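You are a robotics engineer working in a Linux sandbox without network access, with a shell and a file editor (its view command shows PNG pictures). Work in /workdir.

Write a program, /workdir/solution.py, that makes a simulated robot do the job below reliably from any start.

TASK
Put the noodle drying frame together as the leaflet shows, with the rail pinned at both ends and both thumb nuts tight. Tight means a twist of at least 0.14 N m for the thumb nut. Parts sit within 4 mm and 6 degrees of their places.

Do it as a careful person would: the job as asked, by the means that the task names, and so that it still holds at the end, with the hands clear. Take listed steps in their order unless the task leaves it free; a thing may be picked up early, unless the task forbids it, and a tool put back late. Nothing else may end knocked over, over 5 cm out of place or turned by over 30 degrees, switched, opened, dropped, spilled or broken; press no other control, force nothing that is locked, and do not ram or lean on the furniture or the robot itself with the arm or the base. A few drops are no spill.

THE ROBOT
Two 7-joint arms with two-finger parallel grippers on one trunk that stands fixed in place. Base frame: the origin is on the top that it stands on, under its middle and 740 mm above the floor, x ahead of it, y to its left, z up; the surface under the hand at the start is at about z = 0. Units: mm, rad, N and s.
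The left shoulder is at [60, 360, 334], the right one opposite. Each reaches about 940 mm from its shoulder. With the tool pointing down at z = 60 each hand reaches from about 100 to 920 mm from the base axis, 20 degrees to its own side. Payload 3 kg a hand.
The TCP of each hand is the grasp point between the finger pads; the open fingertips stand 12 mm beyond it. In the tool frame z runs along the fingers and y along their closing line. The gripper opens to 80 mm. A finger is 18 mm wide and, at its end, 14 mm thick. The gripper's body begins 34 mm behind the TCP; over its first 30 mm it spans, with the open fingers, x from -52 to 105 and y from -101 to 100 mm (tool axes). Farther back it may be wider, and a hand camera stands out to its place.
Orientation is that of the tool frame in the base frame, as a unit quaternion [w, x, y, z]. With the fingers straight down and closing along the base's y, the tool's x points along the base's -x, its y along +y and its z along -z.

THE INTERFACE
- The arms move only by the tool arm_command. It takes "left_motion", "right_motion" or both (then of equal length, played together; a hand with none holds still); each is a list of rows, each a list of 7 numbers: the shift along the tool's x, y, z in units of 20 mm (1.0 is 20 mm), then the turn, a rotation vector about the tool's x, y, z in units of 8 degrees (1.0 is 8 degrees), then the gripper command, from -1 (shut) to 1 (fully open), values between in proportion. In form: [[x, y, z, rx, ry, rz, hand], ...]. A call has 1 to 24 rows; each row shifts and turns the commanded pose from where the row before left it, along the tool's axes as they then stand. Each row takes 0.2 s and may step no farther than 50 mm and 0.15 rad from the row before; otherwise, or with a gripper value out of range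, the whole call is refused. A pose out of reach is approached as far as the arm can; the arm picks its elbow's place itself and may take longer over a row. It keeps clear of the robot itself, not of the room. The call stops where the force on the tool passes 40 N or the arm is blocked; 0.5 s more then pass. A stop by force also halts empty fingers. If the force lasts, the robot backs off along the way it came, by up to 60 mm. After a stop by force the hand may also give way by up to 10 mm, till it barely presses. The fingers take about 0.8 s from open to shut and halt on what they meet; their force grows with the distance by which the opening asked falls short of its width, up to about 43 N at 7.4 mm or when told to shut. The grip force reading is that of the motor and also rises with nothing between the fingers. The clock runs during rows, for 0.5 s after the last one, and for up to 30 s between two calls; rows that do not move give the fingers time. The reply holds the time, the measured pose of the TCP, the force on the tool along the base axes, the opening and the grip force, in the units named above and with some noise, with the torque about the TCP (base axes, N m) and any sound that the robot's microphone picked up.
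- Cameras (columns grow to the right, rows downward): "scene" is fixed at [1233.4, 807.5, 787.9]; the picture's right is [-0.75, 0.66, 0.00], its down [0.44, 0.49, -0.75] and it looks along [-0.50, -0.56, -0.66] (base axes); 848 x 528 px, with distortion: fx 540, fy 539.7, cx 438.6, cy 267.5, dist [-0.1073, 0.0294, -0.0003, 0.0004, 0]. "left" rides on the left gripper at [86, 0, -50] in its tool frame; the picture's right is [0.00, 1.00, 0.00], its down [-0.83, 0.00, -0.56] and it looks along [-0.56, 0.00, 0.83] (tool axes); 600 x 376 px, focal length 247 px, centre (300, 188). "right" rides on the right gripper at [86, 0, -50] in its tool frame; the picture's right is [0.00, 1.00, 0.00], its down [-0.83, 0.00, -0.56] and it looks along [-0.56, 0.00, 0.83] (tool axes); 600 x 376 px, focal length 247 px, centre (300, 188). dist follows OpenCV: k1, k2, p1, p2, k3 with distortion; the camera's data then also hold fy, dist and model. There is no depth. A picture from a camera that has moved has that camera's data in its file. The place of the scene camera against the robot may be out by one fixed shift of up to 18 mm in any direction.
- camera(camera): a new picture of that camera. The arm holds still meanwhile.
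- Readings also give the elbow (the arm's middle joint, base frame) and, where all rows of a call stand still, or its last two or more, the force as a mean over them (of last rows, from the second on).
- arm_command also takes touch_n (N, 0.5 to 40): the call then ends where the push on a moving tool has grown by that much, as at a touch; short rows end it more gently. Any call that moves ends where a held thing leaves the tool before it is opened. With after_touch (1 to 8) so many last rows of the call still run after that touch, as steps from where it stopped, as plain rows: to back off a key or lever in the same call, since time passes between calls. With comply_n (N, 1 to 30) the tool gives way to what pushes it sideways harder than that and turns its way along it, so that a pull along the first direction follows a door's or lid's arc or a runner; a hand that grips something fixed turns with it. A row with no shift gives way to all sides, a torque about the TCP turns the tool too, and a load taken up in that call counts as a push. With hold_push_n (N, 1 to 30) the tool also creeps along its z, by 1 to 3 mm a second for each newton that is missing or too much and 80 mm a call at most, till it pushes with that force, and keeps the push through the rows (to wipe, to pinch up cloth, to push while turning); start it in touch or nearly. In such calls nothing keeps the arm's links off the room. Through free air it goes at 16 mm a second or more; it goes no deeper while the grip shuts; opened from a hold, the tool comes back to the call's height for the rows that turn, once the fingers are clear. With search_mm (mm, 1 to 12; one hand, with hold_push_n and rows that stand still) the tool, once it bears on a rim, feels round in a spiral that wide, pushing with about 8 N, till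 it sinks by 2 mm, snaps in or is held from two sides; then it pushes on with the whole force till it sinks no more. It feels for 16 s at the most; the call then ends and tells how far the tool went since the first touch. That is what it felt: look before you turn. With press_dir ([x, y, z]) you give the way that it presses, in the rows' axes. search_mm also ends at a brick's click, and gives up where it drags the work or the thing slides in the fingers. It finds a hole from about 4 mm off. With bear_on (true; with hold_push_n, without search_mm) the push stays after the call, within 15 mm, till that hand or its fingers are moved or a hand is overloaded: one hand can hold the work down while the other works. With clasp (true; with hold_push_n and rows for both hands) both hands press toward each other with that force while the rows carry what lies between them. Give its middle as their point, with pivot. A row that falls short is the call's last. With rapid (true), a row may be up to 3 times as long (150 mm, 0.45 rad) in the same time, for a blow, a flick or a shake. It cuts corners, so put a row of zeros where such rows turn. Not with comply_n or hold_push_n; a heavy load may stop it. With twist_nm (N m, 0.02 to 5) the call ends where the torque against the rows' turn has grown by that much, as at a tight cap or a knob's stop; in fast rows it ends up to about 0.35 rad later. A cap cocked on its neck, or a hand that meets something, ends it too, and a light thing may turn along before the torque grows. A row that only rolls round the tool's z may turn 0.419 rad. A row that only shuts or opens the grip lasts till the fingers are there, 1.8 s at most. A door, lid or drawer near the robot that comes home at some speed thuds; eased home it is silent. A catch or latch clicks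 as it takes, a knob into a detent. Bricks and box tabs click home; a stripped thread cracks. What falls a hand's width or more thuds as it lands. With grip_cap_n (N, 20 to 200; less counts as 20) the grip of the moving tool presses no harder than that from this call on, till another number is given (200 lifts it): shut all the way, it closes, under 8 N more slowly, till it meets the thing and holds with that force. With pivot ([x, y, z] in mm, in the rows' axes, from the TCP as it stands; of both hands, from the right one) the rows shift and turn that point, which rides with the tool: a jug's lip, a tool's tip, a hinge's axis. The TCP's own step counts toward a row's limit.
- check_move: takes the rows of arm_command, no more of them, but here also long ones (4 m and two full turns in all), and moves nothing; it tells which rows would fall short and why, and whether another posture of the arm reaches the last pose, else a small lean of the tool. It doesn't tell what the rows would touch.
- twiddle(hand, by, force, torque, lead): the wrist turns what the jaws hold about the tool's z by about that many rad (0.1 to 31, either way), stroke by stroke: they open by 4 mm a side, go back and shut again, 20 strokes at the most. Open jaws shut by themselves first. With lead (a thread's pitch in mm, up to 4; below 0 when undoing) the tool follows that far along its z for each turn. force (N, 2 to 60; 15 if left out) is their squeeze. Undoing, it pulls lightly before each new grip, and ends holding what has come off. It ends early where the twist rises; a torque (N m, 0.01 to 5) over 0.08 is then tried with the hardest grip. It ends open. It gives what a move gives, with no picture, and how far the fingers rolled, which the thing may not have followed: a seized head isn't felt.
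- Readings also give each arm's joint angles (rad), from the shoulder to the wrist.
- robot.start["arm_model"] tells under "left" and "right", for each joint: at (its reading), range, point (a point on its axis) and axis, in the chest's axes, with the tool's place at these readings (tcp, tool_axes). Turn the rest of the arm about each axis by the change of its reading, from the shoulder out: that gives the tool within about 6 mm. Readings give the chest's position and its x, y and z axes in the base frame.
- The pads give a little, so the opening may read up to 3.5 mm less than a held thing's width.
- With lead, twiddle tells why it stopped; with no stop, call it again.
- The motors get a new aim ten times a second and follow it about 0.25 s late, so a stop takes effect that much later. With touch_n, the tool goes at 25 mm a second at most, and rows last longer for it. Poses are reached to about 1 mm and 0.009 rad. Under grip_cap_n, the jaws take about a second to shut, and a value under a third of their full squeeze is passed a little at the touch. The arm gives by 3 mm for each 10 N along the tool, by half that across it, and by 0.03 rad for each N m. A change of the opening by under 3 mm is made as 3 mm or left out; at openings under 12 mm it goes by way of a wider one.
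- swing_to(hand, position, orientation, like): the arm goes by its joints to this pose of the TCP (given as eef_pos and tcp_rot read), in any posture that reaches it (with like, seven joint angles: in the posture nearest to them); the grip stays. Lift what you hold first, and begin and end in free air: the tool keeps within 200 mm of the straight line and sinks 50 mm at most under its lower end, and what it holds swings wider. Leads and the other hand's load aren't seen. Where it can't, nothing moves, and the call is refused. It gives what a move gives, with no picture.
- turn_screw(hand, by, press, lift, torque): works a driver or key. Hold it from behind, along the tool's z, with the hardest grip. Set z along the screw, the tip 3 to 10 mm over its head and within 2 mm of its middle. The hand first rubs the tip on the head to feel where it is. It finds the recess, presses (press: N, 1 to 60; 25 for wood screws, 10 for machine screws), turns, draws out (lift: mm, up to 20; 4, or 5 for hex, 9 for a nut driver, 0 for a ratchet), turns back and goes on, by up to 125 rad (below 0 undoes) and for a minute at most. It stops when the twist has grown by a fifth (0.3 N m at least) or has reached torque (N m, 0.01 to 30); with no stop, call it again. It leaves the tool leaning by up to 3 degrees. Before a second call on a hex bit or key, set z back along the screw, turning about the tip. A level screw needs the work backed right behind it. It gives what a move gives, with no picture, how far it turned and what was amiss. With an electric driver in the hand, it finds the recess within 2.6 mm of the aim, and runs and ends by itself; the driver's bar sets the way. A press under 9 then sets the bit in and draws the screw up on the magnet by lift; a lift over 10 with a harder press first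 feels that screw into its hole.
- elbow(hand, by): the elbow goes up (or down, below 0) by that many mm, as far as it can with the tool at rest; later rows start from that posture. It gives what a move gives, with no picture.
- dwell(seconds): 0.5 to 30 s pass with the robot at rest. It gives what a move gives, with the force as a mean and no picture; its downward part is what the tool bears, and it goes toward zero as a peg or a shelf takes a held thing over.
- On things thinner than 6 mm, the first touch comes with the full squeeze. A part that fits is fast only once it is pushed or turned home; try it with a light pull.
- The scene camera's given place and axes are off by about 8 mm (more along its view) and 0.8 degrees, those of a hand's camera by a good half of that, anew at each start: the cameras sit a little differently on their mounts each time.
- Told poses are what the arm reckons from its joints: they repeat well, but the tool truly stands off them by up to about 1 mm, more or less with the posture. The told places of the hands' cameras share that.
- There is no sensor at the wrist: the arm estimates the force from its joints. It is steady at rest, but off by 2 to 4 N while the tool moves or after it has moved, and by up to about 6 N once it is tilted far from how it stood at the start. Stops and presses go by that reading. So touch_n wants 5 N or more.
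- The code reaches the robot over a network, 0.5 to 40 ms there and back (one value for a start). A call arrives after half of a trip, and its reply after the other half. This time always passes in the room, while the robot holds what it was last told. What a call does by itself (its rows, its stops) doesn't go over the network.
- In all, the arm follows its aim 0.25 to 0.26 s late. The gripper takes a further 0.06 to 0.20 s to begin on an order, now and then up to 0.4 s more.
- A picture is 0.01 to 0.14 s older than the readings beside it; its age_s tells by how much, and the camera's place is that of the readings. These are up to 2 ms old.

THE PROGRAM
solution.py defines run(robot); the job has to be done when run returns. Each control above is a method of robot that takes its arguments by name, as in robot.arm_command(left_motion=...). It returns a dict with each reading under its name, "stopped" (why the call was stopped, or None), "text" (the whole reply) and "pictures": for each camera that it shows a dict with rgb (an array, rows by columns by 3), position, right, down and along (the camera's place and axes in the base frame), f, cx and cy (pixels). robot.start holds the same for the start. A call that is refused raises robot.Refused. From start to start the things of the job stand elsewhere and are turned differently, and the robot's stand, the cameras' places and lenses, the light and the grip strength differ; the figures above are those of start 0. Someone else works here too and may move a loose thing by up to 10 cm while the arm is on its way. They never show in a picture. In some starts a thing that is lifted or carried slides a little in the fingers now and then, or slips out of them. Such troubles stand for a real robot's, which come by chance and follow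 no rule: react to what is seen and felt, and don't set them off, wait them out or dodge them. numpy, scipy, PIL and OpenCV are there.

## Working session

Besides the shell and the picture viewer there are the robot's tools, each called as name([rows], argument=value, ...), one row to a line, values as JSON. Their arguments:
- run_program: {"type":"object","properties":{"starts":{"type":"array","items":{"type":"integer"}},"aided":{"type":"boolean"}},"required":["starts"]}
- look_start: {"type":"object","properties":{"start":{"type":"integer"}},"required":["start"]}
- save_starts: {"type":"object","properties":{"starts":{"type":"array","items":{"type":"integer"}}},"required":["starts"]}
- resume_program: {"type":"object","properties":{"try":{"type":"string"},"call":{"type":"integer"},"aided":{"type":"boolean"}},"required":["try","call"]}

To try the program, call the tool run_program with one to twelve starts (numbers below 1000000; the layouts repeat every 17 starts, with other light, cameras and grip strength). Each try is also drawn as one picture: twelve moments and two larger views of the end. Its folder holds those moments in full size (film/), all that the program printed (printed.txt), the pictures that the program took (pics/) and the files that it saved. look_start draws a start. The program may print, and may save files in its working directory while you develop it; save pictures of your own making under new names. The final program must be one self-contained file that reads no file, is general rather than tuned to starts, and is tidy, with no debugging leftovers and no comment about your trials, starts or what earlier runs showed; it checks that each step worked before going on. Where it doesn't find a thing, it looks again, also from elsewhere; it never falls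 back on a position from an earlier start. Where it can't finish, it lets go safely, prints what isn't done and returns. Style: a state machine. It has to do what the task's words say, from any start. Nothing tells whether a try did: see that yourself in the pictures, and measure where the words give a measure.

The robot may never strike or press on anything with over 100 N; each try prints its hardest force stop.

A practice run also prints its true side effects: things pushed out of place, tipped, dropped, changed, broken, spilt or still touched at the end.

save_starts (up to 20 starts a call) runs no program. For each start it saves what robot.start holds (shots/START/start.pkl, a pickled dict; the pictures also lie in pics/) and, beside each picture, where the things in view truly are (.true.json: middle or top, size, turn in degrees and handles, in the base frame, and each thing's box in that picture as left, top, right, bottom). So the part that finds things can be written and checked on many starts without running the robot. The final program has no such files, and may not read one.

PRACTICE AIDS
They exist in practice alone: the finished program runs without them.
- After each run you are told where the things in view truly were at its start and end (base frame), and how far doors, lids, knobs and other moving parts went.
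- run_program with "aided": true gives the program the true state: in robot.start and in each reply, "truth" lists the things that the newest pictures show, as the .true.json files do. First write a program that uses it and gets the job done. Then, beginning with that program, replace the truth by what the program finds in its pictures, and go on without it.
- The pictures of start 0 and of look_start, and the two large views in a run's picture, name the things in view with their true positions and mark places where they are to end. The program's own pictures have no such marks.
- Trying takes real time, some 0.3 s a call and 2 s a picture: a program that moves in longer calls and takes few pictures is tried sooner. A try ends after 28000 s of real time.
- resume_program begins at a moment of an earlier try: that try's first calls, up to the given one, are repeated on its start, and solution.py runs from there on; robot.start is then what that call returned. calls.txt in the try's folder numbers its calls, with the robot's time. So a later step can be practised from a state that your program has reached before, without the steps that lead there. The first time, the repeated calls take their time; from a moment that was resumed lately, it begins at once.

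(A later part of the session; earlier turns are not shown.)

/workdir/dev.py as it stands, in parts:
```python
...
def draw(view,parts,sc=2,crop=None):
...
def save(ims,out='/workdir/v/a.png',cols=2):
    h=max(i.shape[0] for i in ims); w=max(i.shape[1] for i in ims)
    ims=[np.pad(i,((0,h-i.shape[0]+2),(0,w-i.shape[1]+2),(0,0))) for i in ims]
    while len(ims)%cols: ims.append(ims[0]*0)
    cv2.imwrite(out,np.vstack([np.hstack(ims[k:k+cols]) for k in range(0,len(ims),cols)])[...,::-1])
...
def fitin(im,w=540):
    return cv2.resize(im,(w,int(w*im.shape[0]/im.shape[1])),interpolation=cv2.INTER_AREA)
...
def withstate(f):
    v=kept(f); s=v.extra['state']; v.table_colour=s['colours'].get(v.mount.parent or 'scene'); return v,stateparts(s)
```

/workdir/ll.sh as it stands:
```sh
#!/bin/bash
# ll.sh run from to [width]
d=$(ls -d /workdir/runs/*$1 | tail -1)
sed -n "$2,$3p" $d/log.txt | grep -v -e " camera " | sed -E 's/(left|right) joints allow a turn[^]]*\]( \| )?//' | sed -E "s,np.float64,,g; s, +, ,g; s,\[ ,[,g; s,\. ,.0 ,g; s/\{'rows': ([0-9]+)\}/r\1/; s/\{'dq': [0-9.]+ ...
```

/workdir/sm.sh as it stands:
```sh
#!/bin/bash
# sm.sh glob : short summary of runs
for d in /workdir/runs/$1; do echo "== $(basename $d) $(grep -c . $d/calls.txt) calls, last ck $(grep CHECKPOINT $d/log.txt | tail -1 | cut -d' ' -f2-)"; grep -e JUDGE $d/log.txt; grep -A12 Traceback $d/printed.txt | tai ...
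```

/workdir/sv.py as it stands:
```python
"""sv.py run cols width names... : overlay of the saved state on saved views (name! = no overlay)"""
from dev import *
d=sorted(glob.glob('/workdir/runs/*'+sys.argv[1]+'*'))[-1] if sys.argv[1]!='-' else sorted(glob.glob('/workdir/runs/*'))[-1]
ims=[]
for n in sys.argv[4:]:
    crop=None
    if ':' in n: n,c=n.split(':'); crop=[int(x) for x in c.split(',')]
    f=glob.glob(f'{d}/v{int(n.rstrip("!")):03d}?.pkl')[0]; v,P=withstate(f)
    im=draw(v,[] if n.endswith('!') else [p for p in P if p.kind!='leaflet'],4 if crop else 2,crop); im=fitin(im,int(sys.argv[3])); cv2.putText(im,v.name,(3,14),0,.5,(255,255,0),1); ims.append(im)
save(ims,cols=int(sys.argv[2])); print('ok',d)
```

```bash
cd /workdir && ./sm.sh "025*" 150 8; grep -n "PLAN\|STATE" runs/025_start1/log.txt | head -40 | cut -c1-150
```

```text
== 025_start0 272 calls, last ck 04 call 247 cpu 68.9
JUDGE upright 1.7 1.1 | rail 1.4 | pin 240.4 3.2 | arm 579.9 370.9 | nut 520.6 346.5 | rod 329.0 326.0 325.7 334.3 342.3 352.8 t 358.2
66:LOOSE nut [839.59 90.96 -0. -0. 0. 0.01] [845.19 96.78 -0. -0. 0. 0.01] True
67:TROUBLE something has been moved
78:LOOSE rod [ 606.27 -350.15 5.99 0. -0. 166.82] [ 611.94 -346.61 5.99 0. -0. 166.63] True
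193:SLID [-49.3 -0.19 26.62 0.23 109.89 -0.16] [-54.58 -0.37 28.14 -0.03 108.91 -0.03] 0.30391032647292976 0.9406466094039428
446:TROUBLE no pin can be taken to its place
464:TROUBLE no pin can be taken to its place
481:TROUBLE no pin can be taken to its place
498:TROUBLE no pin can be taken to its place
== 025_start1 292 calls, last ck 04 call 265 cpu 69.6
JUDGE upright 1.7 1.5 | rail 4.2 | pin 4.8 204.2 | arm 558.5 351.4 | nut 503.3 428.6 | rod 330.1 321.7 315.8 312.8 315.8 321.7 t 521.0
431:SLID [-12.4 0.29 15.55 90.53 90.81 52.32] [-10.85 -0.62 17.34 90.92 91. 52.12] 0.28205128205128205 1.0
463:SLID [-10.62 -0.49 17.63 156.08 0.09 89.58] [ -10.35 -0.56 15.65 -152.12 -0.16 -96.14] 0.8157894736842105 1.0
480:TROUBLE no pin can be taken to its place
499:TROUBLE no pin can be taken to its place
516:TROUBLE no pin can be taken to its place
533:TROUBLE no pin can be taken to its place
550:TROUBLE no pin can be taken to its place
== 025_start10 714 calls, last ck 14 call 540 cpu 121.3
JUDGE upright 2.4 1.4 | rail 3.2 | pin 3.6 266.1 | arm 1.3 0.9 | nut 2.2 0.9 | rod 1.0 2.1 1.5 1.7 1.4 3.0 t 1370.4
550:TROUBLE the fingers missed the nut
563:LOOSE nut [474.33 568.4 0.5 0.01 -0.01 -0. ] [488.75 575.89 0.5 0.01 -0.01 0.02] True
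1032:TROUBLE no pin can be taken to its place
1102:TROUBLE no pin can be taken to its place
1171:TROUBLE no pin can be taken to its place
1240:TROUBLE no pin can be taken to its place
1309:TROUBLE no pin can be taken to its place
== 025_start2 488 calls, last ck 12 call 457 cpu 108.6
JUDGE upright 1.8 1.8 | rail 1.0 | pin 268.4 3.0 | arm 0.2 2.2 | nut 1.4 2.5 | rod 29.9 2.9 1.1 1.9 29.5 59.5 t 1008.8
369:REFUSED swing_to it found no way there; nothing moved [678. 61. 360.] [ 0.34 0.84 0.19 0.69 -0.03 1.94 0.24] [-0.016, 1.018, 0.065, 1.206, 1.005, 
372:REFUSED swing_to it found no way there; nothing moved [621. -7. 360.] [ 0.64 0.84 0.36 0.87 -0.97 2.07 -0.95] [0.339, 0.85, 0.192, 0.679, -0.033, 
670:TROUBLE the nut does not get tight
769:TROUBLE the rod does not sit in its place
833:TROUBLE the rod does not sit in its place
882:LOST FRAME 0.05972725626115799 1.6959596000159987
883:TROUBLE the frame is not where it was
910:TROUBLE the rod cannot be brought to its place as it is held
== 025_start3 427 calls, last ck 09 call 379 cpu 94.4
JUDGE upright 1.6 1.2 | rail 2.2 | pin 3.4 3.4 | arm 2.6 0.6 | nut 1.2 0.6 | rod 153.0 123.0 93.0 29.1 3.6 3.2 t 936.4
88:SLID [ -10.31 0.1 16.36 -107.13 107.52 -33.67] [-12.37 0.2 13.94 -99.18 99.54 -43.36] 0.2 0.5789473684210527
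683:TROUBLE the rod does not sit in its place
760:TROUBLE the rod does not go in
783:TROUBLE the rod cannot be brought to its place as it is held
806:TROUBLE the rod cannot be brought to its place as it is held
829:TROUBLE the rod cannot be brought to its place as it is held
== 025_start7 386 calls, last ck 08 call 360 cpu 95.3
JUDGE upright 1.5 1.9 | rail 1.0 | pin 3.0 3.0 | arm 1.1 1.6 | nut 230.7 2.6 | rod 330.7 328.3 328.6 338.4 346.9 357.8 t 650.3
77:TROUBLE the nut has slipped out of the fingers
104:LOOSE nut [ 693.56 528.45 12.4 -110.43 29.54 110.43] [ 693.81 525.44 12.4 -110.71 29.14 110.71] True
105:TROUBLE something has been moved
135:TROUBLE the nut has slipped out of the fingers
144:LOOSE rail [742.53 230.31 9.95 -0.02 -0.02 88.75] [731.56 222.06 9.95 -0.02 -0.02 88.14] True
149:TROUBLE the nut has slipped out of the fingers
446:REFUSED swing_to it found no way there; nothing moved [729. 146. 360.] [ 0.17 0.71 0.19 0.94 -0.02 1.69 0.25] [-0.276, 1.059, 0.312, 1.192, 0.773,
449:REFUSED swing_to it found no way there; nothing moved [658. 73. 360.] [ 0.64 0.89 0.07 0.75 -0.77 2.11 -0.97] [0.152, 0.707, 0.227, 0.942, -0.037,
== 025_start8 403 calls, last ck 06 call 399 cpu 111.9
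JUDGE upright 1.7 1.4 | rail 1.4 | pin 3.0 268.0 | arm 2.2 2.0 | nut 4.2 231.1 | rod 302.2 300.4 301.5 313.6 323.5 335.7 t 632.1
375:REFUSED swing_to it found no way there; nothing moved [646. 60. 280.] [ 0.61 0.93 0.14 0.87 -0.73 2.04 -0.79] [0.284, 0.812, 0.084, 0.953, 0.138, 
408:LOOSE arm [648.1 625.75 0.01 -0. 0. 88.17] [652.87 627.37 0.01 -0. 0. 85.85] True
409:TROUBLE something has been moved
601:TROUBLE the nut does not go in
653:FRAME MOVED [623.23 220.78 0. 0. 0. 98.61] [605.84 218.12 0.04 -0. 0.01 91.57]
738:TROUBLE the nut does not get tight
753:TROUBLE no pin can be taken to its place
768:TROUBLE no pin can be taken to its place
== 025_start9 135 calls, last ck 02 call 101 cpu 52.8
JUDGE upright 1.7 1.4 | rail 124.5 | pin 170.0 252.9 | arm 365.2 570.3 | nut 278.5 282.2 | rod 331.8 323.8 318.6 316.7 320.2 326.5 t 236.2
65:SLID [ -7.17 0.2 17.63 59.77 144.44 13.25] [ -9.56 0.83 20.28 59.74 144.3 13.2 ] 0.42592592592592593 0.7857142857142857
86:SLID [ 1.38 0.36 19.25 -116.24 -116.69 20.53] [ -3. 0.57 19.08 -111.41 -111.68 28.04] 0.6106477439125538 0.8943009832587551
167:TROUBLE no rail can be taken to its place
179:LOOSE pin [ 474. -224. 29. 0. 0. 0.] [ 468. -226. 29. -0. -0. 0.] True
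190:TROUBLE no rail can be taken to its place
207:TROUBLE no rail can be taken to its place
222:TROUBLE no rail can be taken to its place
238:TROUBLE no rail can be taken to its place
1:STATE survey
43:STATE choose
45:PLAN nut left 0.47 [802.24  69.34  -0.01] [  -0.     -0.     17.92 -175.04  -23.04  -23.04] [474. 568.   0.] cpu 23.6
46:STATE pick
57:STATE relay
65:STATE choose
66:PLAN nut right 0.92 [837.04 -83.92   0.  ] [  -0.      0.     17.92 -175.04  -23.04  -23.04] [ 618. -440.    0.] cpu 31.5
67:STATE pick
80:STATE relay
88:STATE choose
89:PLAN pin left 1.76 [845.88 122.23  29.  ] [  -7.36   -4.25   17.79 -139.31  -37.33  -80.43] [510. 244.  29.] cpu 45.4
90:STATE pick
103:STATE relay
113:STATE choose
114:PLAN upright left 0.23 [827.62 445.39   8.01] [  -8.85   -0.     55.   -147.44   -0.01 -103.24] False cpu 52.8
115:STATE pick
128:STATE join
151:STATE choose
153:PLAN upright left 0.22 [720.3  349.58   8.02] [  -8.83   -0.     55.   -147.44   -0.02 -103.24] False cpu 54.3
154:STATE pick
166:STATE join
189:STATE choose
191:PLAN rail right 1.46 [751.87  99.63   9.95] [-140.     -0.      6.9     0.    160.      0.02] False cpu 55.7
192:STATE pick
205:STATE join
409:STATE choose
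411:PLAN pin right 0.7 [510. 244.  29.] [  0.    -8.5   17.79 -90.73 -90.73 -52.38] False cpu 67.9
412:STATE pick
428:STATE join
478:STATE choose
481:STATE recover
482:STATE inspect
498:STATE choose
500:STATE recover
501:STATE inspect
515:STATE choose
517:STATE recover
518:STATE inspect
532:STATE choose
534:STATE recover
```

```bash
cd /workdir && ./ll.sh 025_start1 395 480 190
```

```text
 = v096s
 centre -1.470576229813918 {plank: 0.99 upright: 0.96 rail: 0.89} [1.47 0.79 97.79 -0.5 -0.09 0.04]
#218 t=283.0 arm_c r [615.8 -27.5 104.1] F[0.7 -1.3 1.5] gap 34.3 r7 
#219 t=284.4 arm_c r [615.9 -27.5 104.1] F[0.6 -1.2 1.6] gap 19.7 r2 
#220 t=285.3 arm_c r [616.0 -29.8 104.0] F[0.2 -0.6 0.1] gap 19.7 r2 
#221 t=286.4 arm_c r [616.0 -29.8 103.9] F[0.5 -0.7 0.3] gap 33.7 r2 
#222 t=287.8 arm_c r [614.3 -43.7 141.8] F[-0.3 -0.3 0.2] gap 33.7 r4 
 = v097r
 = v098l
 = v099s
 centre 0.5140565781159604 {plank: 0.99 upright: 0.94 rail: 0.9} [-0.51 0.15 97.76 -0.33 -0.11 -0.14]
STATE choose
CHECKPOINT 03 call 225 cpu 65.4
PLAN pin right 0.7 [510.0 244.0 29.] [0.0 -8.5 17.79 -90.73 -90.73 -52.38] False cpu 67.9
STATE pick
#226 t=293.1 swing l [329.3 720.7 380.6] F[1.2 0.1 -0.4] gap 79.7  
#227 t=294.6 arm_c r [614.3 -43.4 141.8] F[0.6 -1.6 0.3] gap 79.9 r2 
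#228 t=296.1 swing r [787.4 -116.4 476.0] F[1.0 -0.1 -0.6] gap 79.9  
#229 t=298.1 swing r [693.5 156.1 396.6] F[2.0 -4.8 0.6] gap 79.9  
#230 t=299.2 swing r [513.7 256.6 173.6] F[1.8 -3.9 1.3] gap 79.9  
#231 t=300.8 swing r [470.9 285.5 145.5] F[0.7 -4.8 1.2] gap 79.9  
#232 t=302.5 swing r [510.0 235.4 101.8] F[0.3 -3.8 1.7] gap 79.9  
 = v100r
 = v101s
#235 t=304.3 arm_c r [509.4 235.3 91.3] F[-0.3 -4.9 3.1] gap 32.1 r4 
#236 t=306.1 arm_c r [508.9 235.1 47.1] F[0.5 -4.9 2.5] gap 32.1 r6 
#237 t=307.2 arm_c r [508.9 235.1 47.2] F[0.4 -5.0 2.6] gap 16.5 r2 
#238 t=308.5 arm_c r [508.8 234.8 101.1] F[0.2 -4.3 0.5] gap 16.5 r4 
STATE join
 = v102r
SLID [-12.4 0.29 15.55 90.53 90.81 52.32] [-10.85 -0.62 17.34 90.92 91.0 52.12] 0.28205128205128205 1.0
#240 t=310.7 swing r [439.4 334.4 182.4] F[0.4 -6.6 1.5] gap 16.5  
#241 t=312.4 swing r [486.0 310.2 237.9] F[0.3 -5.9 2.1] gap 16.5  
#242 t=314.2 swing r [770.9 9.8 597.3] F[-1.3 -5.9 2.3] gap 16.5  
#243 t=316.6 swing r [753.8 -224.0 172.8] F[1.2 -2.9 1.0] gap 16.5  
#244 t=318.4 swing r [615.4 -37.0 165.8] F[1.0 -3.2 1.4] gap 16.5  
 = v103r
 grip pin 0.97 37
 aim {plank: 1.0 upright: 0.78 rail: 1.0 pin: 0.97} inhand [-10.79 -0.67 17.31 156.15 0.06 89.47] seat [617.95 -8.11 105.61 -0.01 -0.08 84.06] host [-1.66 0.25 97.94 -0.05 -0.06 -0.07]
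#246 t=319.9 arm_c r [617.7 -18.2 156.2] F[1.0 -4.5 1.1] gap 16.5 r4 
#247 t=321.6 arm_c r [618.7 -17.4 153.8] F[1.3 -3.9 13.5] gap 16.5 {touch_n: 16 rows: 6} 
entered pin False [0.5 -1.2 30.2] [0.3 0.6 12.4]
#248 t=323.9 arm_c r [615.8 -37.3 164.6] F[1.6 -4.3 0.3] gap 16.5 r5 
 = v104r
 grip pin 0.97 37
 aim {plank: 0.99 upright: 0.86 rail: 0.96 pin: 0.97} inhand [-10.69 -0.62 17.3 156.12 0.07 89.54] seat [617.86 -8.12 105.59 -0.02 -0.09 84.06] host [-2.14 0.21 97.93 -0.06 -0.06 -0.07]
#250 t=325.4 arm_c r [617.5 -17.6 156.6] F[0.9 -5.2 2.2] gap 16.5 r4 
#251 t=326.9 arm_c r [618.1 -16.8 153.7] F[0.2 -4.1 11.2] gap 16.5 {touch_n: 16 rows: 5} 
entered pin False [1.1 -0.6 30.2] [-0.7 1.1 9.0 ]
#252 t=328.4 arm_c r [614.8 -37.4 164.9] F[-0.4 -4.7 0.8] gap 16.5 r5 
 = v105r
 grip pin 0.89 34
 aim {plank: 1.0 upright: 0.92 rail: 1.0 pin: 0.89} inhand [-10.69 -0.55 17.38 156.09 0.08 89.58] seat [617.79 -8.33 105.6 -0.0 -0.06 84.07] host [-2.64 0.21 97.94 -0.04 -0.05 -0.06]
#254 t=329.9 arm_c r [617.1 -17.9 156.0] F[1.2 -3.0 2.2] gap 16.5 r4 
#255 t=331.4 arm_c r [618.0 -17.0 153.4] F[-0.6 -3.8 10.7] gap 16.5 {touch_n: 16 rows: 5} 
entered pin False [1.2 -0.6 29.9] [-1.8 -0.8 8.5]
#256 t=333.0 arm_c r [614.8 -38.0 164.8] F[0.2 -2.8 1.0] gap 16.5 r5 
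 = v106r
SLID [-10.62 -0.49 17.63 156.08 0.09 89.58] [-10.35 -0.56 15.65 -152.12 -0.16 -96.14] 0.8157894736842105 1.0
 aim {plank: 0.93 upright: 0.85 rail: 1.0 pin: 1.0} inhand [-10.33 -0.56 15.64 -152.12 -0.19 -96.09] seat [617.93 -9.39 105.64 0.04 -0.07 84.03] host [-3.61 0.12 97.9 -0.01 -0.08 -0.08]
#258 t=334.5 arm_c r [617.5 -18.5 154.2] F[0.5 -3.4 2.4] gap 16.5 r4 
#259 t=336.2 arm_c r [617.3 -19.1 145.9] F[0.6 -4.8 2.2] gap 16.5 {touch_n: 16 rows: 6} 
entered pin False [-0.0 0.2 24.2] [0.1 -1.4 -0.2]
#260 t=338.2 arm_c r [617.9 -19.0 123.1] F[-0.6 -5.3 7.5] gap 16.5 {touch_n: 10 rows: 7} 
home [0.2 -0.4 1.4] [-1.1 -1.9 5.1]
#261 t=339.8 arm_c r [617.8 -19.1 123.1] F[0.1 -4.8 1.3] gap 27.5 r2 
#262 t=341.3 arm_c r [613.8 -54.5 138.0] F[1.4 -2.6 0.9] gap 27.5 r5 
#263 t=342.8 arm_c r [613.8 -54.4 137.8] F[1.3 -2.6 0.9] gap 80.1 r2 
 = v107r
 = v108s
seated pin [-0.5 -0.17 -0.74 0.1 -0.87 -0.0 ] {plank: (1.0) upright: (0.95) rail: (0.8) pin: (0.95)} 0.95 [632.38 126.02 0.07 -0.0 0.01 84.15]
STATE choose
CHECKPOINT 04 call 265 cpu 69.6
TROUBLE no pin can be taken to its place
```

```bash
cd /workdir && python3 sv.py 025_start1 3 500 102:200,120,400,300 103:200,120,400,300 104:200,120,400,300 103:200,120,400,300! 106:200,120,400,300 106:200,120,400,300!
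```

```text
Traceback (most recent call last):
  File "/workdir/sv.py", line 7, in <module>
    if ':' in n: n,c=n.split(':'); crop=[int(x) for x in c.split(',')]
                                         ~~~^^^
ValueError: invalid literal for int() with base 10: '300!'
```

```bash
cd /workdir && python3 sv.py 025_start1 3 500 102:200,140,400,340 103:200,140,400,340 '103!:200,140,400,340' 105:200,140,400,340 106:200,140,400,340 '106!:200,140,400,340'
```

```text
ok /workdir/runs/025_start10
```

```bash
cd /workdir && sed -i "s|d=sorted(glob.glob('/workdir/runs/\*'+sys.argv\[1\]+'\*'))\[-1\] if|d=sorted(glob.glob('/workdir/runs/*'+sys.argv[1]) or glob.glob('/workdir/runs/*'+sys.argv[1]+'*'))[-1] if|" sv.py && python3 sv.py 025_start1 3 500 102:200,140,400,340 103:200,140,400,340 '103!:200,140,400,340' 105:200,140,400,340 106:200,140,400,340 '106!:200,140,400,340'
```

```text
ok /workdir/runs/025_start1
```

View /workdir/v/a.png

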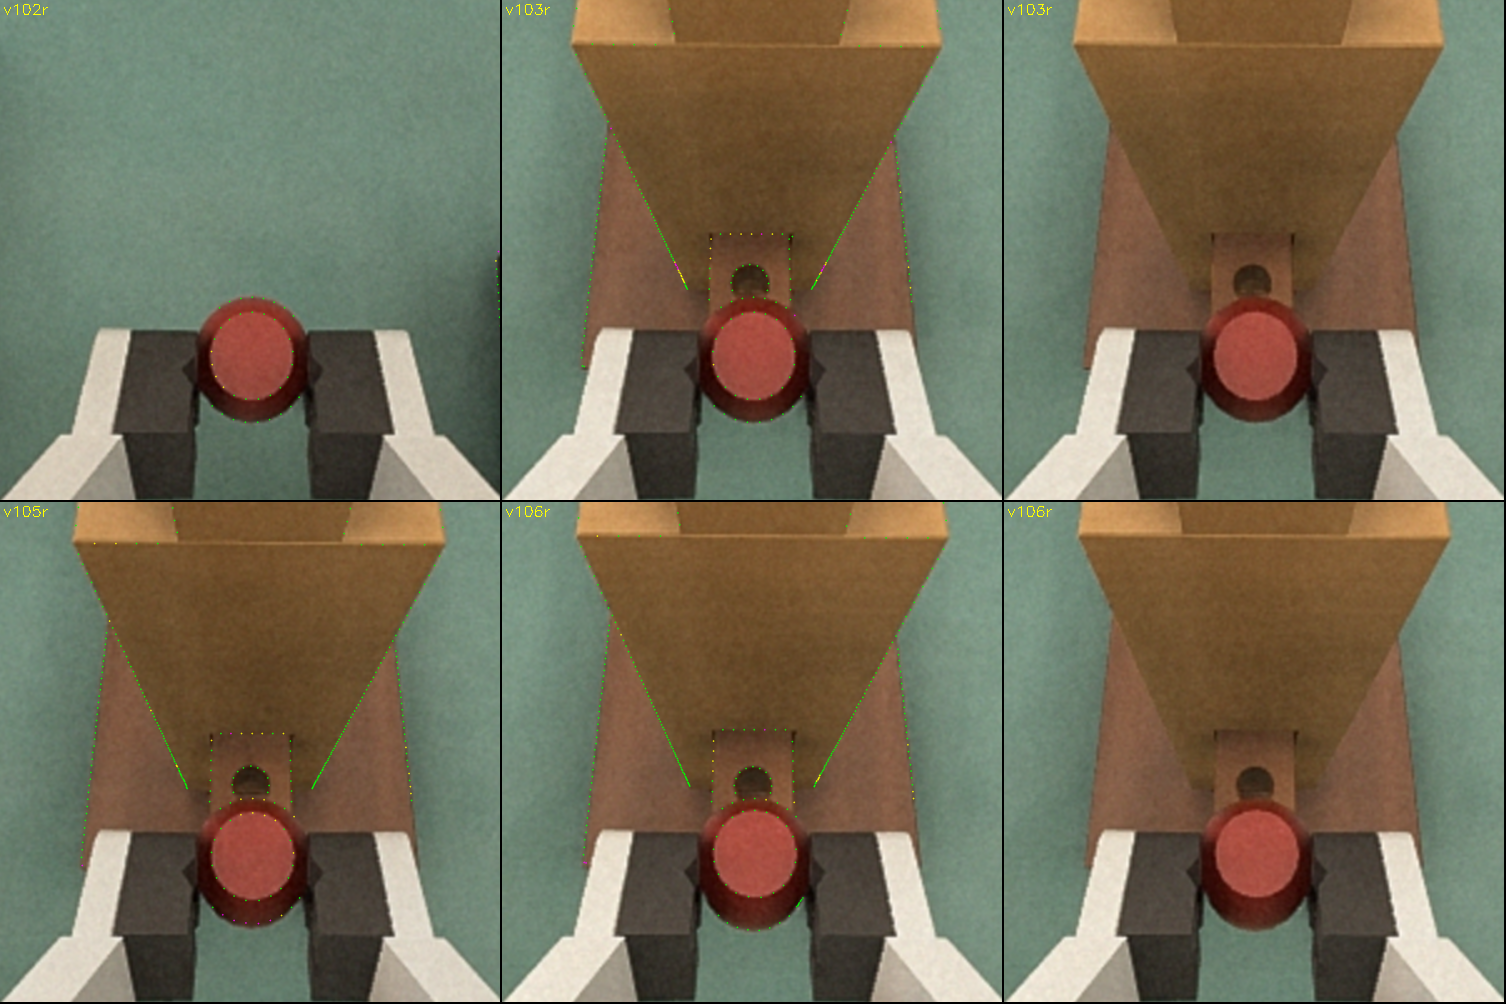

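```bash
cd /workdir && ./ll.sh 025_start7 44 165 170 | grep -v "= v"
```

```text
PLAN nut left 0.43 [833.12 178.86 -0.0 ] [-0.0 -0.0 17.92 -168.77 -45.22 -22.22] [510.0 460.0 0.] cpu 23.0
STATE pick
#29 t=66.0 arm_c l [655.7 170.2 172.9] F[0.3 1.6 -0.8] gap 79.9 r2 
#30 t=68.1 swing l [833.2 178.6 73.4] F[-1.0 -0.5 -1.2] gap 79.9  
#33 t=70.4 arm_c l [832.4 178.7 63.0] F[0.3 0.9 -1.0] gap 38.6 r4 
#34 t=72.1 arm_c l [831.7 178.8 18.1] F[0.7 0.7 0.5] gap 38.6 r6 
#35 t=73.5 arm_c l [831.7 178.7 18.1] F[0.9 0.6 0.5] gap 23.4 r2 
#36 t=75.0 arm_c l [831.8 178.6 73.0] F[-1.1 1.2 -1.3] gap 23.4 r5 
STATE relay
#37 t=78.0 swing l [510.2 460.0 63.1] F[-0.5 1.6 -0.4] gap 23.4  
 grip nut 0.94 68
#39 t=81.3 arm_c l [510.7 459.4 18.0] F[-1.8 0.9 0.4] gap 22.8 {touch_n: 7 rows: 13} STOP the force on the tool changed by a
#40 t=82.5 arm_c l [510.6 459.5 17.9] F[-1.9 1.0 0.4] gap 37.0 r2 
#41 t=84.0 arm_c l [515.3 450.6 56.3] F[-2.1 -0.1 0.0] gap 37.0 r5 
STATE choose
PLAN nut left 0.27 [790.81 114.12 0.0 ] [-0.0 0.0 16.0 109.58 142.8 -0.0 ] [510.0 208.0 0.] cpu 28.1
STATE pick
#42 t=89.2 arm_c l [515.4 450.5 56.5] F[-2.1 -0.1 0.1] gap 79.9 r2 
#43 t=92.1 swing l [790.7 113.8 70.4] F[0.3 -0.2 2.2] gap 79.9  
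#46 t=94.3 arm_c l [790.2 113.9 61.7] F[0.9 0.2 -0.5] gap 38.9 r4 
#47 t=96.1 arm_c l [789.9 113.9 16.2] F[-0.4 -0.1 -0.1] gap 38.9 r6 
#48 t=97.2 arm_c l [789.9 113.9 16.2] F[-0.4 -0.1 0.2] gap 22.8 r2 
#49 t=98.6 arm_c l [789.9 113.7 71.6] F[-0.6 -0.8 -0.5] gap 0.0 r4 STOP the held thing left the tool; the 
TROUBLE the nut has slipped out of the fingers
STATE recover
#50 t=100.0 arm_c l [789.9 113.6 112.2] F[-0.5 -0.4 -1.8] gap 0.0 r4 
STATE inspect
#51 t=102.1 swing l [621.9 92.2 347.6] F[-1.1 2.7 -2.0] gap 0.0  
#53 t=104.2 swing l [670.5 345.1 361.5] F[-1.4 -0.1 0.8] gap 0.0  
 plank [641.72 235.65 -0.3 0.0 0.0 94.58] 0.9935054368388974
STATE choose
#56 t=108.7 swing l [772.6 74.2 251.8] F[-1.7 0.4 -2.4] gap 0.0  
PLAN upright left 0.29 [753.02 528.99 7.98] [-8.87 -0.0 55.0 -147.44 -0.02 -103.24] False cpu 41.4
STATE pick
#59 t=120.2 arm_c l [772.6 74.1 251.6] F[-1.9 0.8 -2.2] gap 79.9 r2 
#60 t=122.5 swing l [698.1 533.8 72.5] F[-0.1 1.2 0.4] gap 79.9  
LOOSE nut [693.56 528.45 12.4 -110.43 29.54 110.43] [693.81 525.44 12.4 -110.71 29.14 110.71] True
TROUBLE something has been moved
STATE recover
STATE inspect
#63 t=126.5 swing l [627.5 148.5 370.5] F[-0.2 0.3 0.1] gap 79.9  
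#65 t=128.5 swing l [666.8 384.2 343.5] F[-1.0 -2.0 2.3] gap 79.9  
 plank [641.58 235.94 -0.49 0.0 0.0 94.63] 0.9943422844989886
STATE choose
#68 t=132.4 swing l [689.0 569.0 251.6] F[-0.8 -1.6 0.0] gap 79.9  
PLAN nut left 0.35 [790.51 113.39 0.0 ] [0.0 0.0 16.0 46.59 -173.87 -0.0 ] [510.0 208.0 0.] cpu 50.7
STATE pick
#71 t=139.4 arm_c l [689.2 568.5 252.0] F[-1.0 -1.6 -0.1] gap 79.9 r2 
#72 t=141.7 swing l [790.7 113.2 70.7] F[0.2 0.8 -1.2] gap 79.9  
#75 t=143.8 arm_c l [789.6 113.0 61.7] F[-0.4 0.7 -0.3] gap 38.6 r4 
#76 t=145.5 arm_c l [789.3 113.3 16.8] F[-0.7 0.4 -0.5] gap 38.6 r6 
#77 t=146.7 arm_c l [789.3 113.3 16.6] F[-0.7 0.5 -0.4] gap 24.1 r2 
#78 t=148.2 arm_c l [789.2 113.5 71.0] F[-1.0 0.8 0.7] gap 18.2 r5 
TROUBLE the nut has slipped out of the fingers
STATE recover
STATE inspect
#79 t=148.9 swing l [789.4 113.4 71.3] F[-0.9 0.7 0.9] gap 0.0  STOP the held thing left the tool; the 
#80 t=151.5 swing l [686.2 550.8 289.4] F[-0.3 -0.6 -1.1] gap 0.0  
#81 t=154.1 swing l [649.3 397.3 336.9] F[0.8 -1.6 0.6] gap 0.0  
#82 t=156.2 swing l [329.4 720.0 380.0] F[-1.1 -1.0 -0.1] gap 0.0  
LOOSE rail [742.53 230.31 9.95 -0.02 -0.02 88.75] [731.56 222.06 9.95 -0.02 -0.02 88.14] True
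 plank [641.8 235.65 -0.13 0.0 -0.0 94.57] 0.9868369325122416
STATE choose
STATE put_aside
#84 t=168.0 swing l [438.2 747.6 60.8] F[-0.7 1.9 1.1] gap 0.0  
TROUBLE the nut has slipped out of the fingers
STATE recover
#85 t=169.3 arm_c l [437.8 748.0 101.3] F[0.6 -0.2 -0.6] gap 0.0 r4 
STATE inspect
#86 t=172.3 swing l [628.6 149.4 368.9] F[-2.5 -0.7 0.4] gap 0.0  
#88 t=174.1 swing l [666.5 385.2 342.9] F[-0.2 -1.2 1.7] gap 0.0  
 plank [641.75 235.7 -0.25 -0.0 0.0 94.62] 0.9950544327290253
STATE choose
#91 t=177.7 swing l [454.9 789.3 251.2] F[-0.7 -0.9 0.5] gap 0.0  
```

```bash
cd /workdir && grep -n "twidd\|screwed" runs/025_start2/log.txt | head -3; ./ll.sh 025_start2 600 672 230 | grep -v "= v" | head -50
```

```text
539:#300 t=447.9 twidd r [630.4, 40.8, 240.3] F[0.1, 1.7, -0.2] gap 36.0 {'by': 12.57, 'lead': 1.0, 'torque': 0.22} 
543:  screwed 12.566 4.58 {'plank': 0.96, 'upright': 0.94, 'rail': 0.69, 'arm': 0.0, 'pin': 0.0, 'nut': 0.74} [('thumb nut', [630.0, 42.0, 232.0], {'yaw': -106.0, 'tilt': 0, 'foot_top_z': [224.0, 240.0]}), ('thumb nut', [619.0, 748.0, 8.0], {'yaw': -82.0, 'tilt': 0, 'foot_top_z': [0.0, 16.0]})]
545:#303 t=501.2 twidd r [630.8, 41.7, 238.7] F[-0.7, 0.8, -0.9] gap 36.0 {'by': 12.57, 'lead': 1.0, 'torque': 0.22} 
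#332 t=650.0 arm_c l [659.8 270.2 240.2] F[-0.6 -1.1 -0.4] gap 36.0 r24 
#333 t=655.4 arm_c l [660.0 270.5 239.9] F[-0.9 -0.2 -0.6] gap 36.0 r24 
#334 t=660.7 arm_c l [659.7 269.9 240.2] F[-1.3 -0.1 -0.4] gap 36.0 r24 
#335 t=664.9 arm_c l [660.4 270.1 240.5] F[-0.3 1.3 -2.0] gap 36.0 r17 
#336 t=706.6 twidd l [659.0 269.6 238.5] F[-0.1 0.0 -0.2] gap 36.0 {by: 12.57 lead: 1.0 torque: 0.22} 
 fingers rolled: 12.566 | strokes: 5
 screwed 12.566 3.0 {plank: 0.98 upright: 0.98 rail: 0.9 arm: 0.92 pin: 0.93 nut: 0.0} [(thumb nut [630.0 42.0 228.0] {yaw: -107.0 tilt: 0 foot_top_z: [220.0 236.0]}) (thumb nut [660.0 270.0 230.0] {yaw: -121.0 tilt: 0 foot_top_z:
#338 t=712.2 arm_c l [658.6 269.6 237.9] F[0.3 -0.8 0.2] gap 36.0 r24 
#339 t=717.5 arm_c l [658.8 269.6 238.2] F[-0.4 -0.2 -1.1] gap 36.0 r24 
#340 t=722.9 arm_c l [658.5 269.7 238.6] F[-0.1 0.7 -0.5] gap 36.0 r24 
#341 t=728.2 arm_c l [657.7 289.8 232.2] F[2.0 -5.5 16.6] gap 36.1 r24 
#342 t=732.4 arm_c l [656.2 309.3 229.9] F[-1.8 -6.4 23.8] gap 36.6 r18 
#343 t=735.6 twidd l [654.9 309.5 229.9] F[-0.5 0.3 -0.8] gap 0.0 {by: 12.57 lead: 1.0 torque: 0.22} STOP the jaws are shut and hold nothin
 fingers rolled: 0.0 | strokes: 0
 screwed 0.0 3.02 {plank: 1.0 upright: 0.0 rail: 0.89 arm: 0.86 pin: 0.0 nut: 0.0} [(thumb nut [630.0 42.0 228.0] {yaw: -107.0 tilt: 0 foot_top_z: [220.0 236.0]}) (thumb nut [660.0 270.0 230.0] {yaw: -120.0 tilt: 0 foot_top_z: [22
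#345 t=741.1 arm_c l [643.7 296.8 231.3] F[-0.9 -0.3 -0.8] gap 0.0 r24 
#346 t=745.5 arm_c l [641.8 294.0 232.5] F[0.0 0.3 -0.6] gap 0.0 r19 
#347 t=747.5 twidd l [641.8 294.0 232.5] F[0.0 0.3 -0.6] gap 0.0 {by: 12.57 lead: 1.0 torque: 0.22} STOP the jaws are shut and hold nothin
 fingers rolled: 0.0 | strokes: 0
 screwed 0.0 2.96 {plank: 0.99 upright: 0.0 rail: 0.96 arm: 0.93 pin: 0.0 nut: 0.0} [(thumb nut [630.0 42.0 228.0] {yaw: -107.0 tilt: 0 foot_top_z: [220.0 236.0]}) (thumb nut [660.0 270.0 230.0] {yaw: -120.0 tilt: 0 foot_top_z: [2
#349 t=753.0 arm_c l [641.0 293.4 232.6] F[0.2 0.1 -0.6] gap 0.0 r24 
#350 t=757.0 arm_c l [641.0 293.4 232.6] F[0.3 0.1 -0.7] gap 0.0 r17 
#351 t=759.0 twidd l [641.0 293.4 232.6] F[0.3 0.1 -0.6] gap 0.0 {by: 12.57 lead: 1.0 torque: 0.22} STOP the jaws are shut and hold nothin
 fingers rolled: 0.0 | strokes: 0
 screwed 0.0 2.89 {plank: 0.96 upright: 0.0 rail: 0.93 arm: 0.93 pin: 0.0 nut: 0.0} [(thumb nut [630.0 42.0 228.0] {yaw: -107.0 tilt: 0 foot_top_z: [220.0 236.0]}) (thumb nut [660.0 269.0 230.0] {yaw: -119.0 tilt: 0 foot_top_z: [2
#353 t=764.5 arm_c l [640.1 293.0 232.7] F[0.6 0.2 -0.4] gap 0.0 r24 
#354 t=768.5 arm_c l [640.1 293.0 232.7] F[0.5 0.2 -0.5] gap 0.0 r17 
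#355 t=770.5 twidd l [640.1 293.0 232.7] F[0.5 0.2 -0.5] gap 0.0 {by: 12.57 lead: 1.0 torque: 0.22} STOP the jaws are shut and hold nothin
 fingers rolled: 0.0 | strokes: 0
 screwed 0.0 2.75 {plank: 0.98 upright: 0.0 rail: 0.91 arm: 0.94 pin: 0.0 nut: 0.0} [(thumb nut [630.0 42.0 228.0] {yaw: -107.0 tilt: 0 foot_top_z: [220.0 236.0]}) (thumb nut [660.0 269.0 230.0] {yaw: -119.0 tilt: 0 foot_top_z: [2
#357 t=776.0 arm_c l [639.4 292.1 232.8] F[0.2 0.1 -0.1] gap 0.0 r24 
#358 t=780.0 arm_c l [639.4 292.1 232.8] F[0.2 0.2 -0.2] gap 0.0 r17 
#359 t=782.0 twidd l [639.4 292.1 232.8] F[0.2 0.1 -0.2] gap 0.0 {by: 12.57 lead: 1.0 torque: 0.22} STOP the jaws are shut and hold nothin
 fingers rolled: 0.0 | strokes: 0
 screwed 0.0 2.76 {plank: 0.98 upright: 0.0 rail: 0.89 arm: 0.94 pin: 0.0 nut: 0.0} [(thumb nut [630.0 42.0 228.0] {yaw: -107.0 tilt: 0 foot_top_z: [220.0 236.0]}) (thumb nut [660.0 269.0 230.0] {yaw: -119.0 tilt: 0 foot_top_z: [2
#361 t=787.5 arm_c l [639.2 291.0 232.9] F[0.4 0.6 -0.5] gap 0.0 r24 
#362 t=791.5 arm_c l [639.2 291.0 232.9] F[0.4 0.5 -0.5] gap 0.0 r17 
#363 t=793.5 twidd l [639.2 291.0 232.9] F[0.4 0.5 -0.5] gap 0.0 {by: 12.57 lead: 1.0 torque: 0.22} STOP the jaws are shut and hold nothin
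 fingers rolled: 0.0 | strokes: 0
 screwed 0.0 2.37 {plank: 0.99 upright: 0.0 rail: 0.96 arm: 0.93 pin: 0.0 nut: 0.0} [(thumb nut [630.0 42.0 228.0] {yaw: -107.0 tilt: 0 foot_top_z: [220.0 236.0]}) (thumb nut [660.0 267.0 230.0] {yaw: -119.0 tilt: 1 foot_top_z: [2
#365 t=799.0 arm_c l [636.9 289.0 233.0] F[0.3 0.6 -0.4] gap 0.0 r24 
#366 t=803.0 arm_c l [636.9 289.0 233.0] F[0.2 0.7 -0.2] gap 0.0 r17 
#367 t=805.0 twidd l [636.9 289.0 233.0] F[0.0 0.7 -0.3] gap 0.0 {by: 12.57 lead: 1.0 torque: 0.22} STOP the jaws are shut and hold nothin
 fingers rolled: 0.0 | strokes: 0
 screwed 0.0 2.71 {plank: 0.95 upright: 0.0 rail: 1.0 arm: 0.93 pin: 0.0 nut: 0.0} [(thumb nut [630.0 42.0 228.0] {yaw: -107.0 tilt: 0 foot_top_z: [220.0 236.0]}) (thumb nut [660.0 266.0 230.0] {yaw: -119.0 tilt: 1 foot_top_z: [22
#369 t=810.5 arm_c l [636.1 286.9 233.4] F[-1.0 0.5 0.1] gap 0.0 r24 
#370 t=814.5 arm_c l [636.1 286.9 233.4] F[-1.1 0.6 0.1] gap 0.0 r17 
#371 t=816.5 twidd l [636.1 286.9 233.4] F[-1.1 0.5 0.1] gap 0.0 {by: 12.57 lead: 1.0 torque: 0.22} STOP the jaws are shut and hold nothin
 fingers rolled: 0.0 | strokes: 0
 screwed 0.0 2.32 {plank: 0.99 upright: 0.0 rail: 0.96 arm: 0.93 pin: 0.0 nut: 0.0} [(thumb nut [630.0 42.0 228.0] {yaw: -107.0 tilt: 0 foot_top_z: [220.0 236.0]}) (thumb nut [660.0 265.0 230.0] {yaw: -119.0 tilt: 1 foot_top_z: [2
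```

```bash
cd /workdir && ./ll.sh 025_start8 396 440 170 | head -48; echo; ./ll.sh 025_start10 532 570 170; grep -n -B12 -A12 "STATE relay" runs/025_start10/log.txt | grep -e PLAN -e grip -e SLID -e touch_n| cut -c1-200
```

```text
STATE choose
CHECKPOINT 04 call 222 cpu 56.6
PLAN pin left 0.5 [857.42 437.89 29.0 ] [-4.25 7.36 17.79 117.0 -67.55 67.55] False cpu 57.5
STATE pick
#223 t=285.9 arm_c l [649.3 49.3 147.6] F[-0.4 1.3 -0.6] gap 79.9 r2 
#224 t=287.1 swing l [650.1 49.9 280.4] F[0.4 -0.1 0.7] gap 79.9  
#225 t=289.3 swing l [741.4 166.2 280.4] F[-0.5 -1.1 -0.5] gap 79.9  
#226 t=291.2 swing l [853.4 445.5 102.3] F[-0.9 -1.6 -0.1] gap 79.9  
 = v091l
 = v092s
LOOSE arm [648.1 625.75 0.01 -0.0 0.0 88.17] [652.87 627.37 0.01 -0.0 0.0 85.85] True
TROUBLE something has been moved
STATE recover
STATE inspect
#229 t=293.2 swing l [853.1 445.1 375.6] F[-0.9 -1.2 0.5] gap 79.9  
#230 t=295.0 swing l [659.5 124.4 376.6] F[0.3 0.9 -0.6] gap 79.9  
 = v093l
#232 t=296.8 swing l [679.1 369.3 347.0] F[-1.0 -1.4 -0.3] gap 79.9  
 = v094l
 = v095s
 inspect upright [0.05 -0.05 0.04 -0.06 0.45 0.37] 0.86 113 [0.83 0.82]
 inspect upright [-0.05 -0.04 -0.07 -0.11 -0.31 -0.03] 0.9 112 [0.74 0.82]
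 inspect rail [1.44 0.37 0.15 0.08 -0.03 -179.63] 0.89 133 [0.98 0.82]
 inspect pin [0.06 0.05 -0.02 -0.06 0.07 0.0 ] 0.85 6 [0.83 0.7 ]
 plank [622.27 220.68 -0.2 -0.0 -0.0 98.4 ] 0.9870592289811455
STATE choose
#235 t=300.2 swing l [650.5 666.2 263.1] F[0.6 -2.3 0.7] gap 79.9  
 = v096l
 = v097s
PLAN pin left 0.22 [856.22 438.43 28.64] [-4.25 7.36 17.79 117.0 -67.55 67.55] False cpu 63.4
STATE pick
#238 t=304.4 arm_c l [650.8 666.0 263.1] F[0.5 -2.0 0.8] gap 79.9 r2 
#239 t=306.0 swing l [852.3 444.9 101.3] F[-0.2 -0.3 -0.8] gap 79.9  
 = v098l
 = v099s
#242 t=307.7 arm_c l [852.1 444.7 90.9] F[0.6 -1.4 0.0] gap 32.0 r4 

seated arm [0.33 -0.09 0.23 0.1 -0.24 0.08] {plank: (0.92) upright: (0.93) rail: (0.92) arm: (0.93) pin: (0.89)} 0.94 [640.97 272.15 0.51 -0.0 0.01 92.23]
STATE choose
CHECKPOINT 07 call 301 cpu 65.3
PLAN nut left 0.05 [474.0 568.0 0.] [0.0 0.0 16.0 68.88 -166.3 -0.0 ] False cpu 66.6
STATE pick
#302 t=410.4 arm_c l [643.8 158.3 251.1] F[-0.6 -0.2 0.0] gap 80.0 r2 
#303 t=411.4 swing l [643.3 159.4 279.8] F[2.6 -0.7 0.7] gap 80.0  
#304 t=413.1 swing l [473.4 568.1 279.7] F[0.4 -0.3 1.0] gap 80.0  
#305 t=414.7 swing l [473.8 568.1 70.5] F[0.1 -1.0 2.3] gap 80.0  
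 = v112l
 = v113s
#308 t=416.3 arm_c l [474.0 568.2 61.2] F[-0.3 -1.6 0.0] gap 38.6 r4 
#309 t=418.1 arm_c l [474.3 568.2 16.3] F[-1.3 0.0 0.0] gap 38.6 r6 
#310 t=419.4 arm_c l [474.3 568.2 16.3] F[-1.4 0.0 0.0] gap 0.0 r2 
#311 t=420.7 arm_c l [474.3 568.2 16.2] F[-1.3 -0.1 0.0] gap 39.0 r2 
#312 t=421.7 arm_c l [473.9 568.3 61.4] F[0.3 -0.5 0.4] gap 39.0 r2 
TROUBLE the fingers missed the nut
STATE recover
STATE inspect
#313 t=423.5 swing l [443.5 621.0 65.2] F[0.8 -1.4 0.7] gap 39.0  
#314 t=426.5 swing l [559.4 651.7 664.1] F[0.0 0.6 0.3] gap 39.0  
#315 t=429.3 swing l [622.6 182.2 384.8] F[-1.9 -1.3 -1.6] gap 39.0  
 = v114l
#317 t=431.9 swing l [656.6 440.6 348.5] F[1.5 -1.3 0.1] gap 39.0  
 = v115l
 = v116s
LOOSE nut [474.33 568.4 0.5 0.01 -0.01 -0.0 ] [488.75 575.89 0.5 0.01 -0.01 0.02] True
 inspect upright [0.01 0.03 0.4 -0.24 0.61 -0.33] 0.9 86 [0.89 0.74]
 inspect upright [0.04 0.01 0.12 -0.11 0.25 -0.21] 0.84 72 [0.91 0.67]
 inspect rail [-0.6 0.1 -0.16 0.09 -0.03 -0.23] 0.87 130 [1.0 0.76]
 inspect pin [-0.02 -0.03 -0.05 0.07 -0.03 -0.0 ] 0.86 10 [0.96 0.7 ]
 inspect pin [0.06 -0.05 -0.01 0.07 0.08 0.0 ] 1.0 4 [0.95 0.7 ]
 inspect arm [-0.17 0.08 0.43 0.03 -0.01 -0.04] 0.95 291 [0.99 0.98]
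 inspect arm [0.02 -0.11 0.26 0.07 0.18 -0.1 ] 0.97 280 [0.98 0.96]
47-PLAN nut left 0.35 [808.37 154.54  -0.01] [   0.     -0.     16.   -166.3   -68.88   -0.  ] [510. 676.   0.] cpu 24.1
64-  grip nut 0.87 66
65-#43 t=87.3 arm_c l [511.4, 675.8, 16.4] F[-0.4, -0.4, 5.0] gap 22.9 {'touch_n': 7, 'rows': 13} 
69-PLAN nut left 0.95 [834.76 105.51  -0.  ] [ -0.    -0.    17.92  63.5  153.31  -8.36] [474. 568.   0.] cpu 30.4
87-  grip nut 0.9 72
88-#58 t=115.3 arm_c l [474.0, 568.7, 18.3] F[-0.8, -1.6, 4.0] gap 24.5 {'touch_n': 7, 'rows': 13} 
92-PLAN upright left 0.2 [789.28 559.26   8.  ] [  -8.86   -0.     55.   -147.44   -0.01 -103.24] False cpu 38.3
146-  grip upright 0.94 114
147-#92 t=173.8 arm_c l [437.0, 783.6, 17.5] F[-1.8, -2.2, 0.0] gap 45.8 {'touch_n': 7, 'rows': 13} 
151-PLAN upright left 0.29 [451. 784.   8.] [ -8.85   0.    55.   147.45   0.   103.24] False cpu 43.2
```

```bash
cd /workdir && python3 - <<'E'
from dev import *
ims=[]
for r,n,c in (('025_start8','v091l',None),('025_start8','v092s',None),('025_start10','v112l',None),('025_start10','v113s',None)):
    v,P=withstate(f'runs/{r}/{n}.pkl'); ims.append(fitin(draw(v,[p for p in P if p.kind!='leaflet'],2),760))
save(ims,cols=2); print('ok')
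E
./ll.sh 025_start10 69 150 150 | grep -v "= v" | cut -c1-150 | sed -n 8,70p
```

```text
ok
#53 t=106.5 arm_c l [834.2 106.3 18.3] F[-1.5 -1.8 0.6] gap 24.5 r2 
#54 t=107.8 arm_c l [834.2 106.5 73.3] F[0.3 0.2 -1.0] gap 24.5 r4 
STATE relay
#55 t=111.1 swing l [473.7 568.1 120.1] F[0.5 -0.5 1.0] gap 24.5  
#56 t=112.1 swing l [474.2 568.8 62.7] F[-1.2 -0.3 0.0] gap 24.5  
 grip nut 0.9 72
#58 t=115.3 arm_c l [474.0 568.7 18.3] F[-0.8 -1.6 4.0] gap 24.5 {touch_n: 7 rows: 13} 
#59 t=116.9 arm_c l [474.0 568.7 18.3] F[0.5 -1.3 -0.1] gap 36.5 r2 
#60 t=118.5 arm_c l [468.6 576.5 55.5] F[1.2 -1.7 0.7] gap 36.5 r5 
STATE choose
PLAN upright left 0.2 [789.28 559.26 8.0 ] [-8.86 -0.0 55.0 -147.44 -0.01 -103.24] False cpu 38.3
STATE pick
#61 t=127.0 arm_c l [468.2 577.3 54.9] F[-1.6 -1.4 1.7] gap 80.0 r2 
#62 t=129.9 swing l [734.4 556.7 71.8] F[-1.3 1.0 -0.3] gap 80.0  
#65 t=132.1 arm_c l [733.7 556.4 62.2] F[0.1 0.3 1.9] gap 60.0 r4 
#66 t=133.9 arm_c l [733.7 556.6 17.0] F[-0.4 0.4 -0.3] gap 60.0 r6 
#67 t=135.2 arm_c l [733.7 556.6 17.1] F[0.0 0.5 -0.3] gap 45.8 r2 
#68 t=136.7 arm_c l [733.8 556.6 72.2] F[-0.7 0.3 -0.6] gap 45.8 r4 
STATE join
 grip upright 1.0 89
#70 t=138.9 swing l [664.8 482.7 200.2] F[0.8 -0.7 -0.9] gap 45.8  
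#71 t=140.3 swing l [634.4 392.0 124.2] F[1.2 -1.8 -0.5] gap 45.8  
 grip upright 0.98 87
 aim {plank: 1.0 upright: 0.98} inhand [-48.95 -0.25 26.66 0.2 110.03 -0.01] seat [635.02 387.55 28.01 -0.0 -0.0 92.6 ] host [640.27 271.67 0.01 -0.0 
#73 t=142.1 arm_c l [644.2 406.8 112.8] F[1.1 -1.7 -0.4] gap 45.8 r6 
#74 t=147.1 arm_c l [635.5 397.2 99.2] F[0.4 -1.8 -1.2] gap 45.8 {touch_n: 16 rows: 22} 
entered upright False [1.2 -1.3 16.1] [-0.7 -0.1 -0.8]
#75 t=148.6 arm_c l [635.0 397.1 83.6] F[-1.0 -2.0 5.7] gap 45.8 {touch_n: 10 rows: 5} 
home [1.0 -0.7 0.5] [-2.1 -0.3 6.1]
#76 t=150.2 arm_c l [634.9 397.0 83.6] F[0.1 -1.9 1.6] gap 55.8 r2 
#77 t=151.7 arm_c l [632.7 433.9 96.0] F[1.0 -1.9 0.7] gap 55.8 r5 
#78 t=152.9 arm_c l [632.7 433.9 95.9] F[1.2 -1.8 0.7] gap 79.8 r2 
seated upright [-0.64 0.27 0.54 -0.07 -0.13 0.67] {plank: (0.98) upright: (0.9)} 0.9 [640.93 272.9 -0.12 -0.0 -0.0 92.35]
STATE choose
CHECKPOINT 01 call 80 cpu 39.6
PLAN upright left 3.57 [748.79 467.19 8.02] [-8.84 -0.0 15.0 -103.23 -0.02 -147.43] [451.0 784.0 8.] cpu 42.0
STATE pick
#81 t=156.3 arm_c l [632.7 433.9 95.9] F[1.2 -1.8 0.8] gap 79.8 r2 
#82 t=157.9 swing l [651.2 480.7 95.6] F[-0.1 -2.9 1.1] gap 79.8  
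#83 t=160.2 swing l [734.0 468.4 72.3] F[-0.4 -2.5 -0.8] gap 79.8  
#86 t=163.1 arm_c l [733.8 468.5 62.5] F[-0.6 -1.1 0.6] gap 59.8 r4 
#87 t=164.8 arm_c l [734.1 468.4 17.4] F[-0.2 -1.8 0.8] gap 59.8 r6 
#88 t=166.2 arm_c l [734.2 468.2 17.4] F[-0.5 -1.5 0.3] gap 45.8 r2 
#89 t=167.5 arm_c l [734.2 467.6 72.9] F[-0.6 -1.3 -2.5] gap 45.8 r4 
STATE relay
#90 t=170.4 swing l [436.7 783.7 61.1] F[-0.2 -2.8 -3.2] gap 45.8  
 grip upright 0.94 114
#92 t=173.8 arm_c l [437.0 783.6 17.5] F[-1.8 -2.2 0.0] gap 45.8 {touch_n: 7 rows: 13} 
#93 t=175.7 arm_c l [436.9 783.7 16.5] F[-0.4 -0.6 -0.2] gap 58.7 r2 
#94 t=177.2 arm_c l [449.6 784.0 54.1] F[-0.5 -1.1 -1.1] gap 58.7 r5 
STATE choose
```

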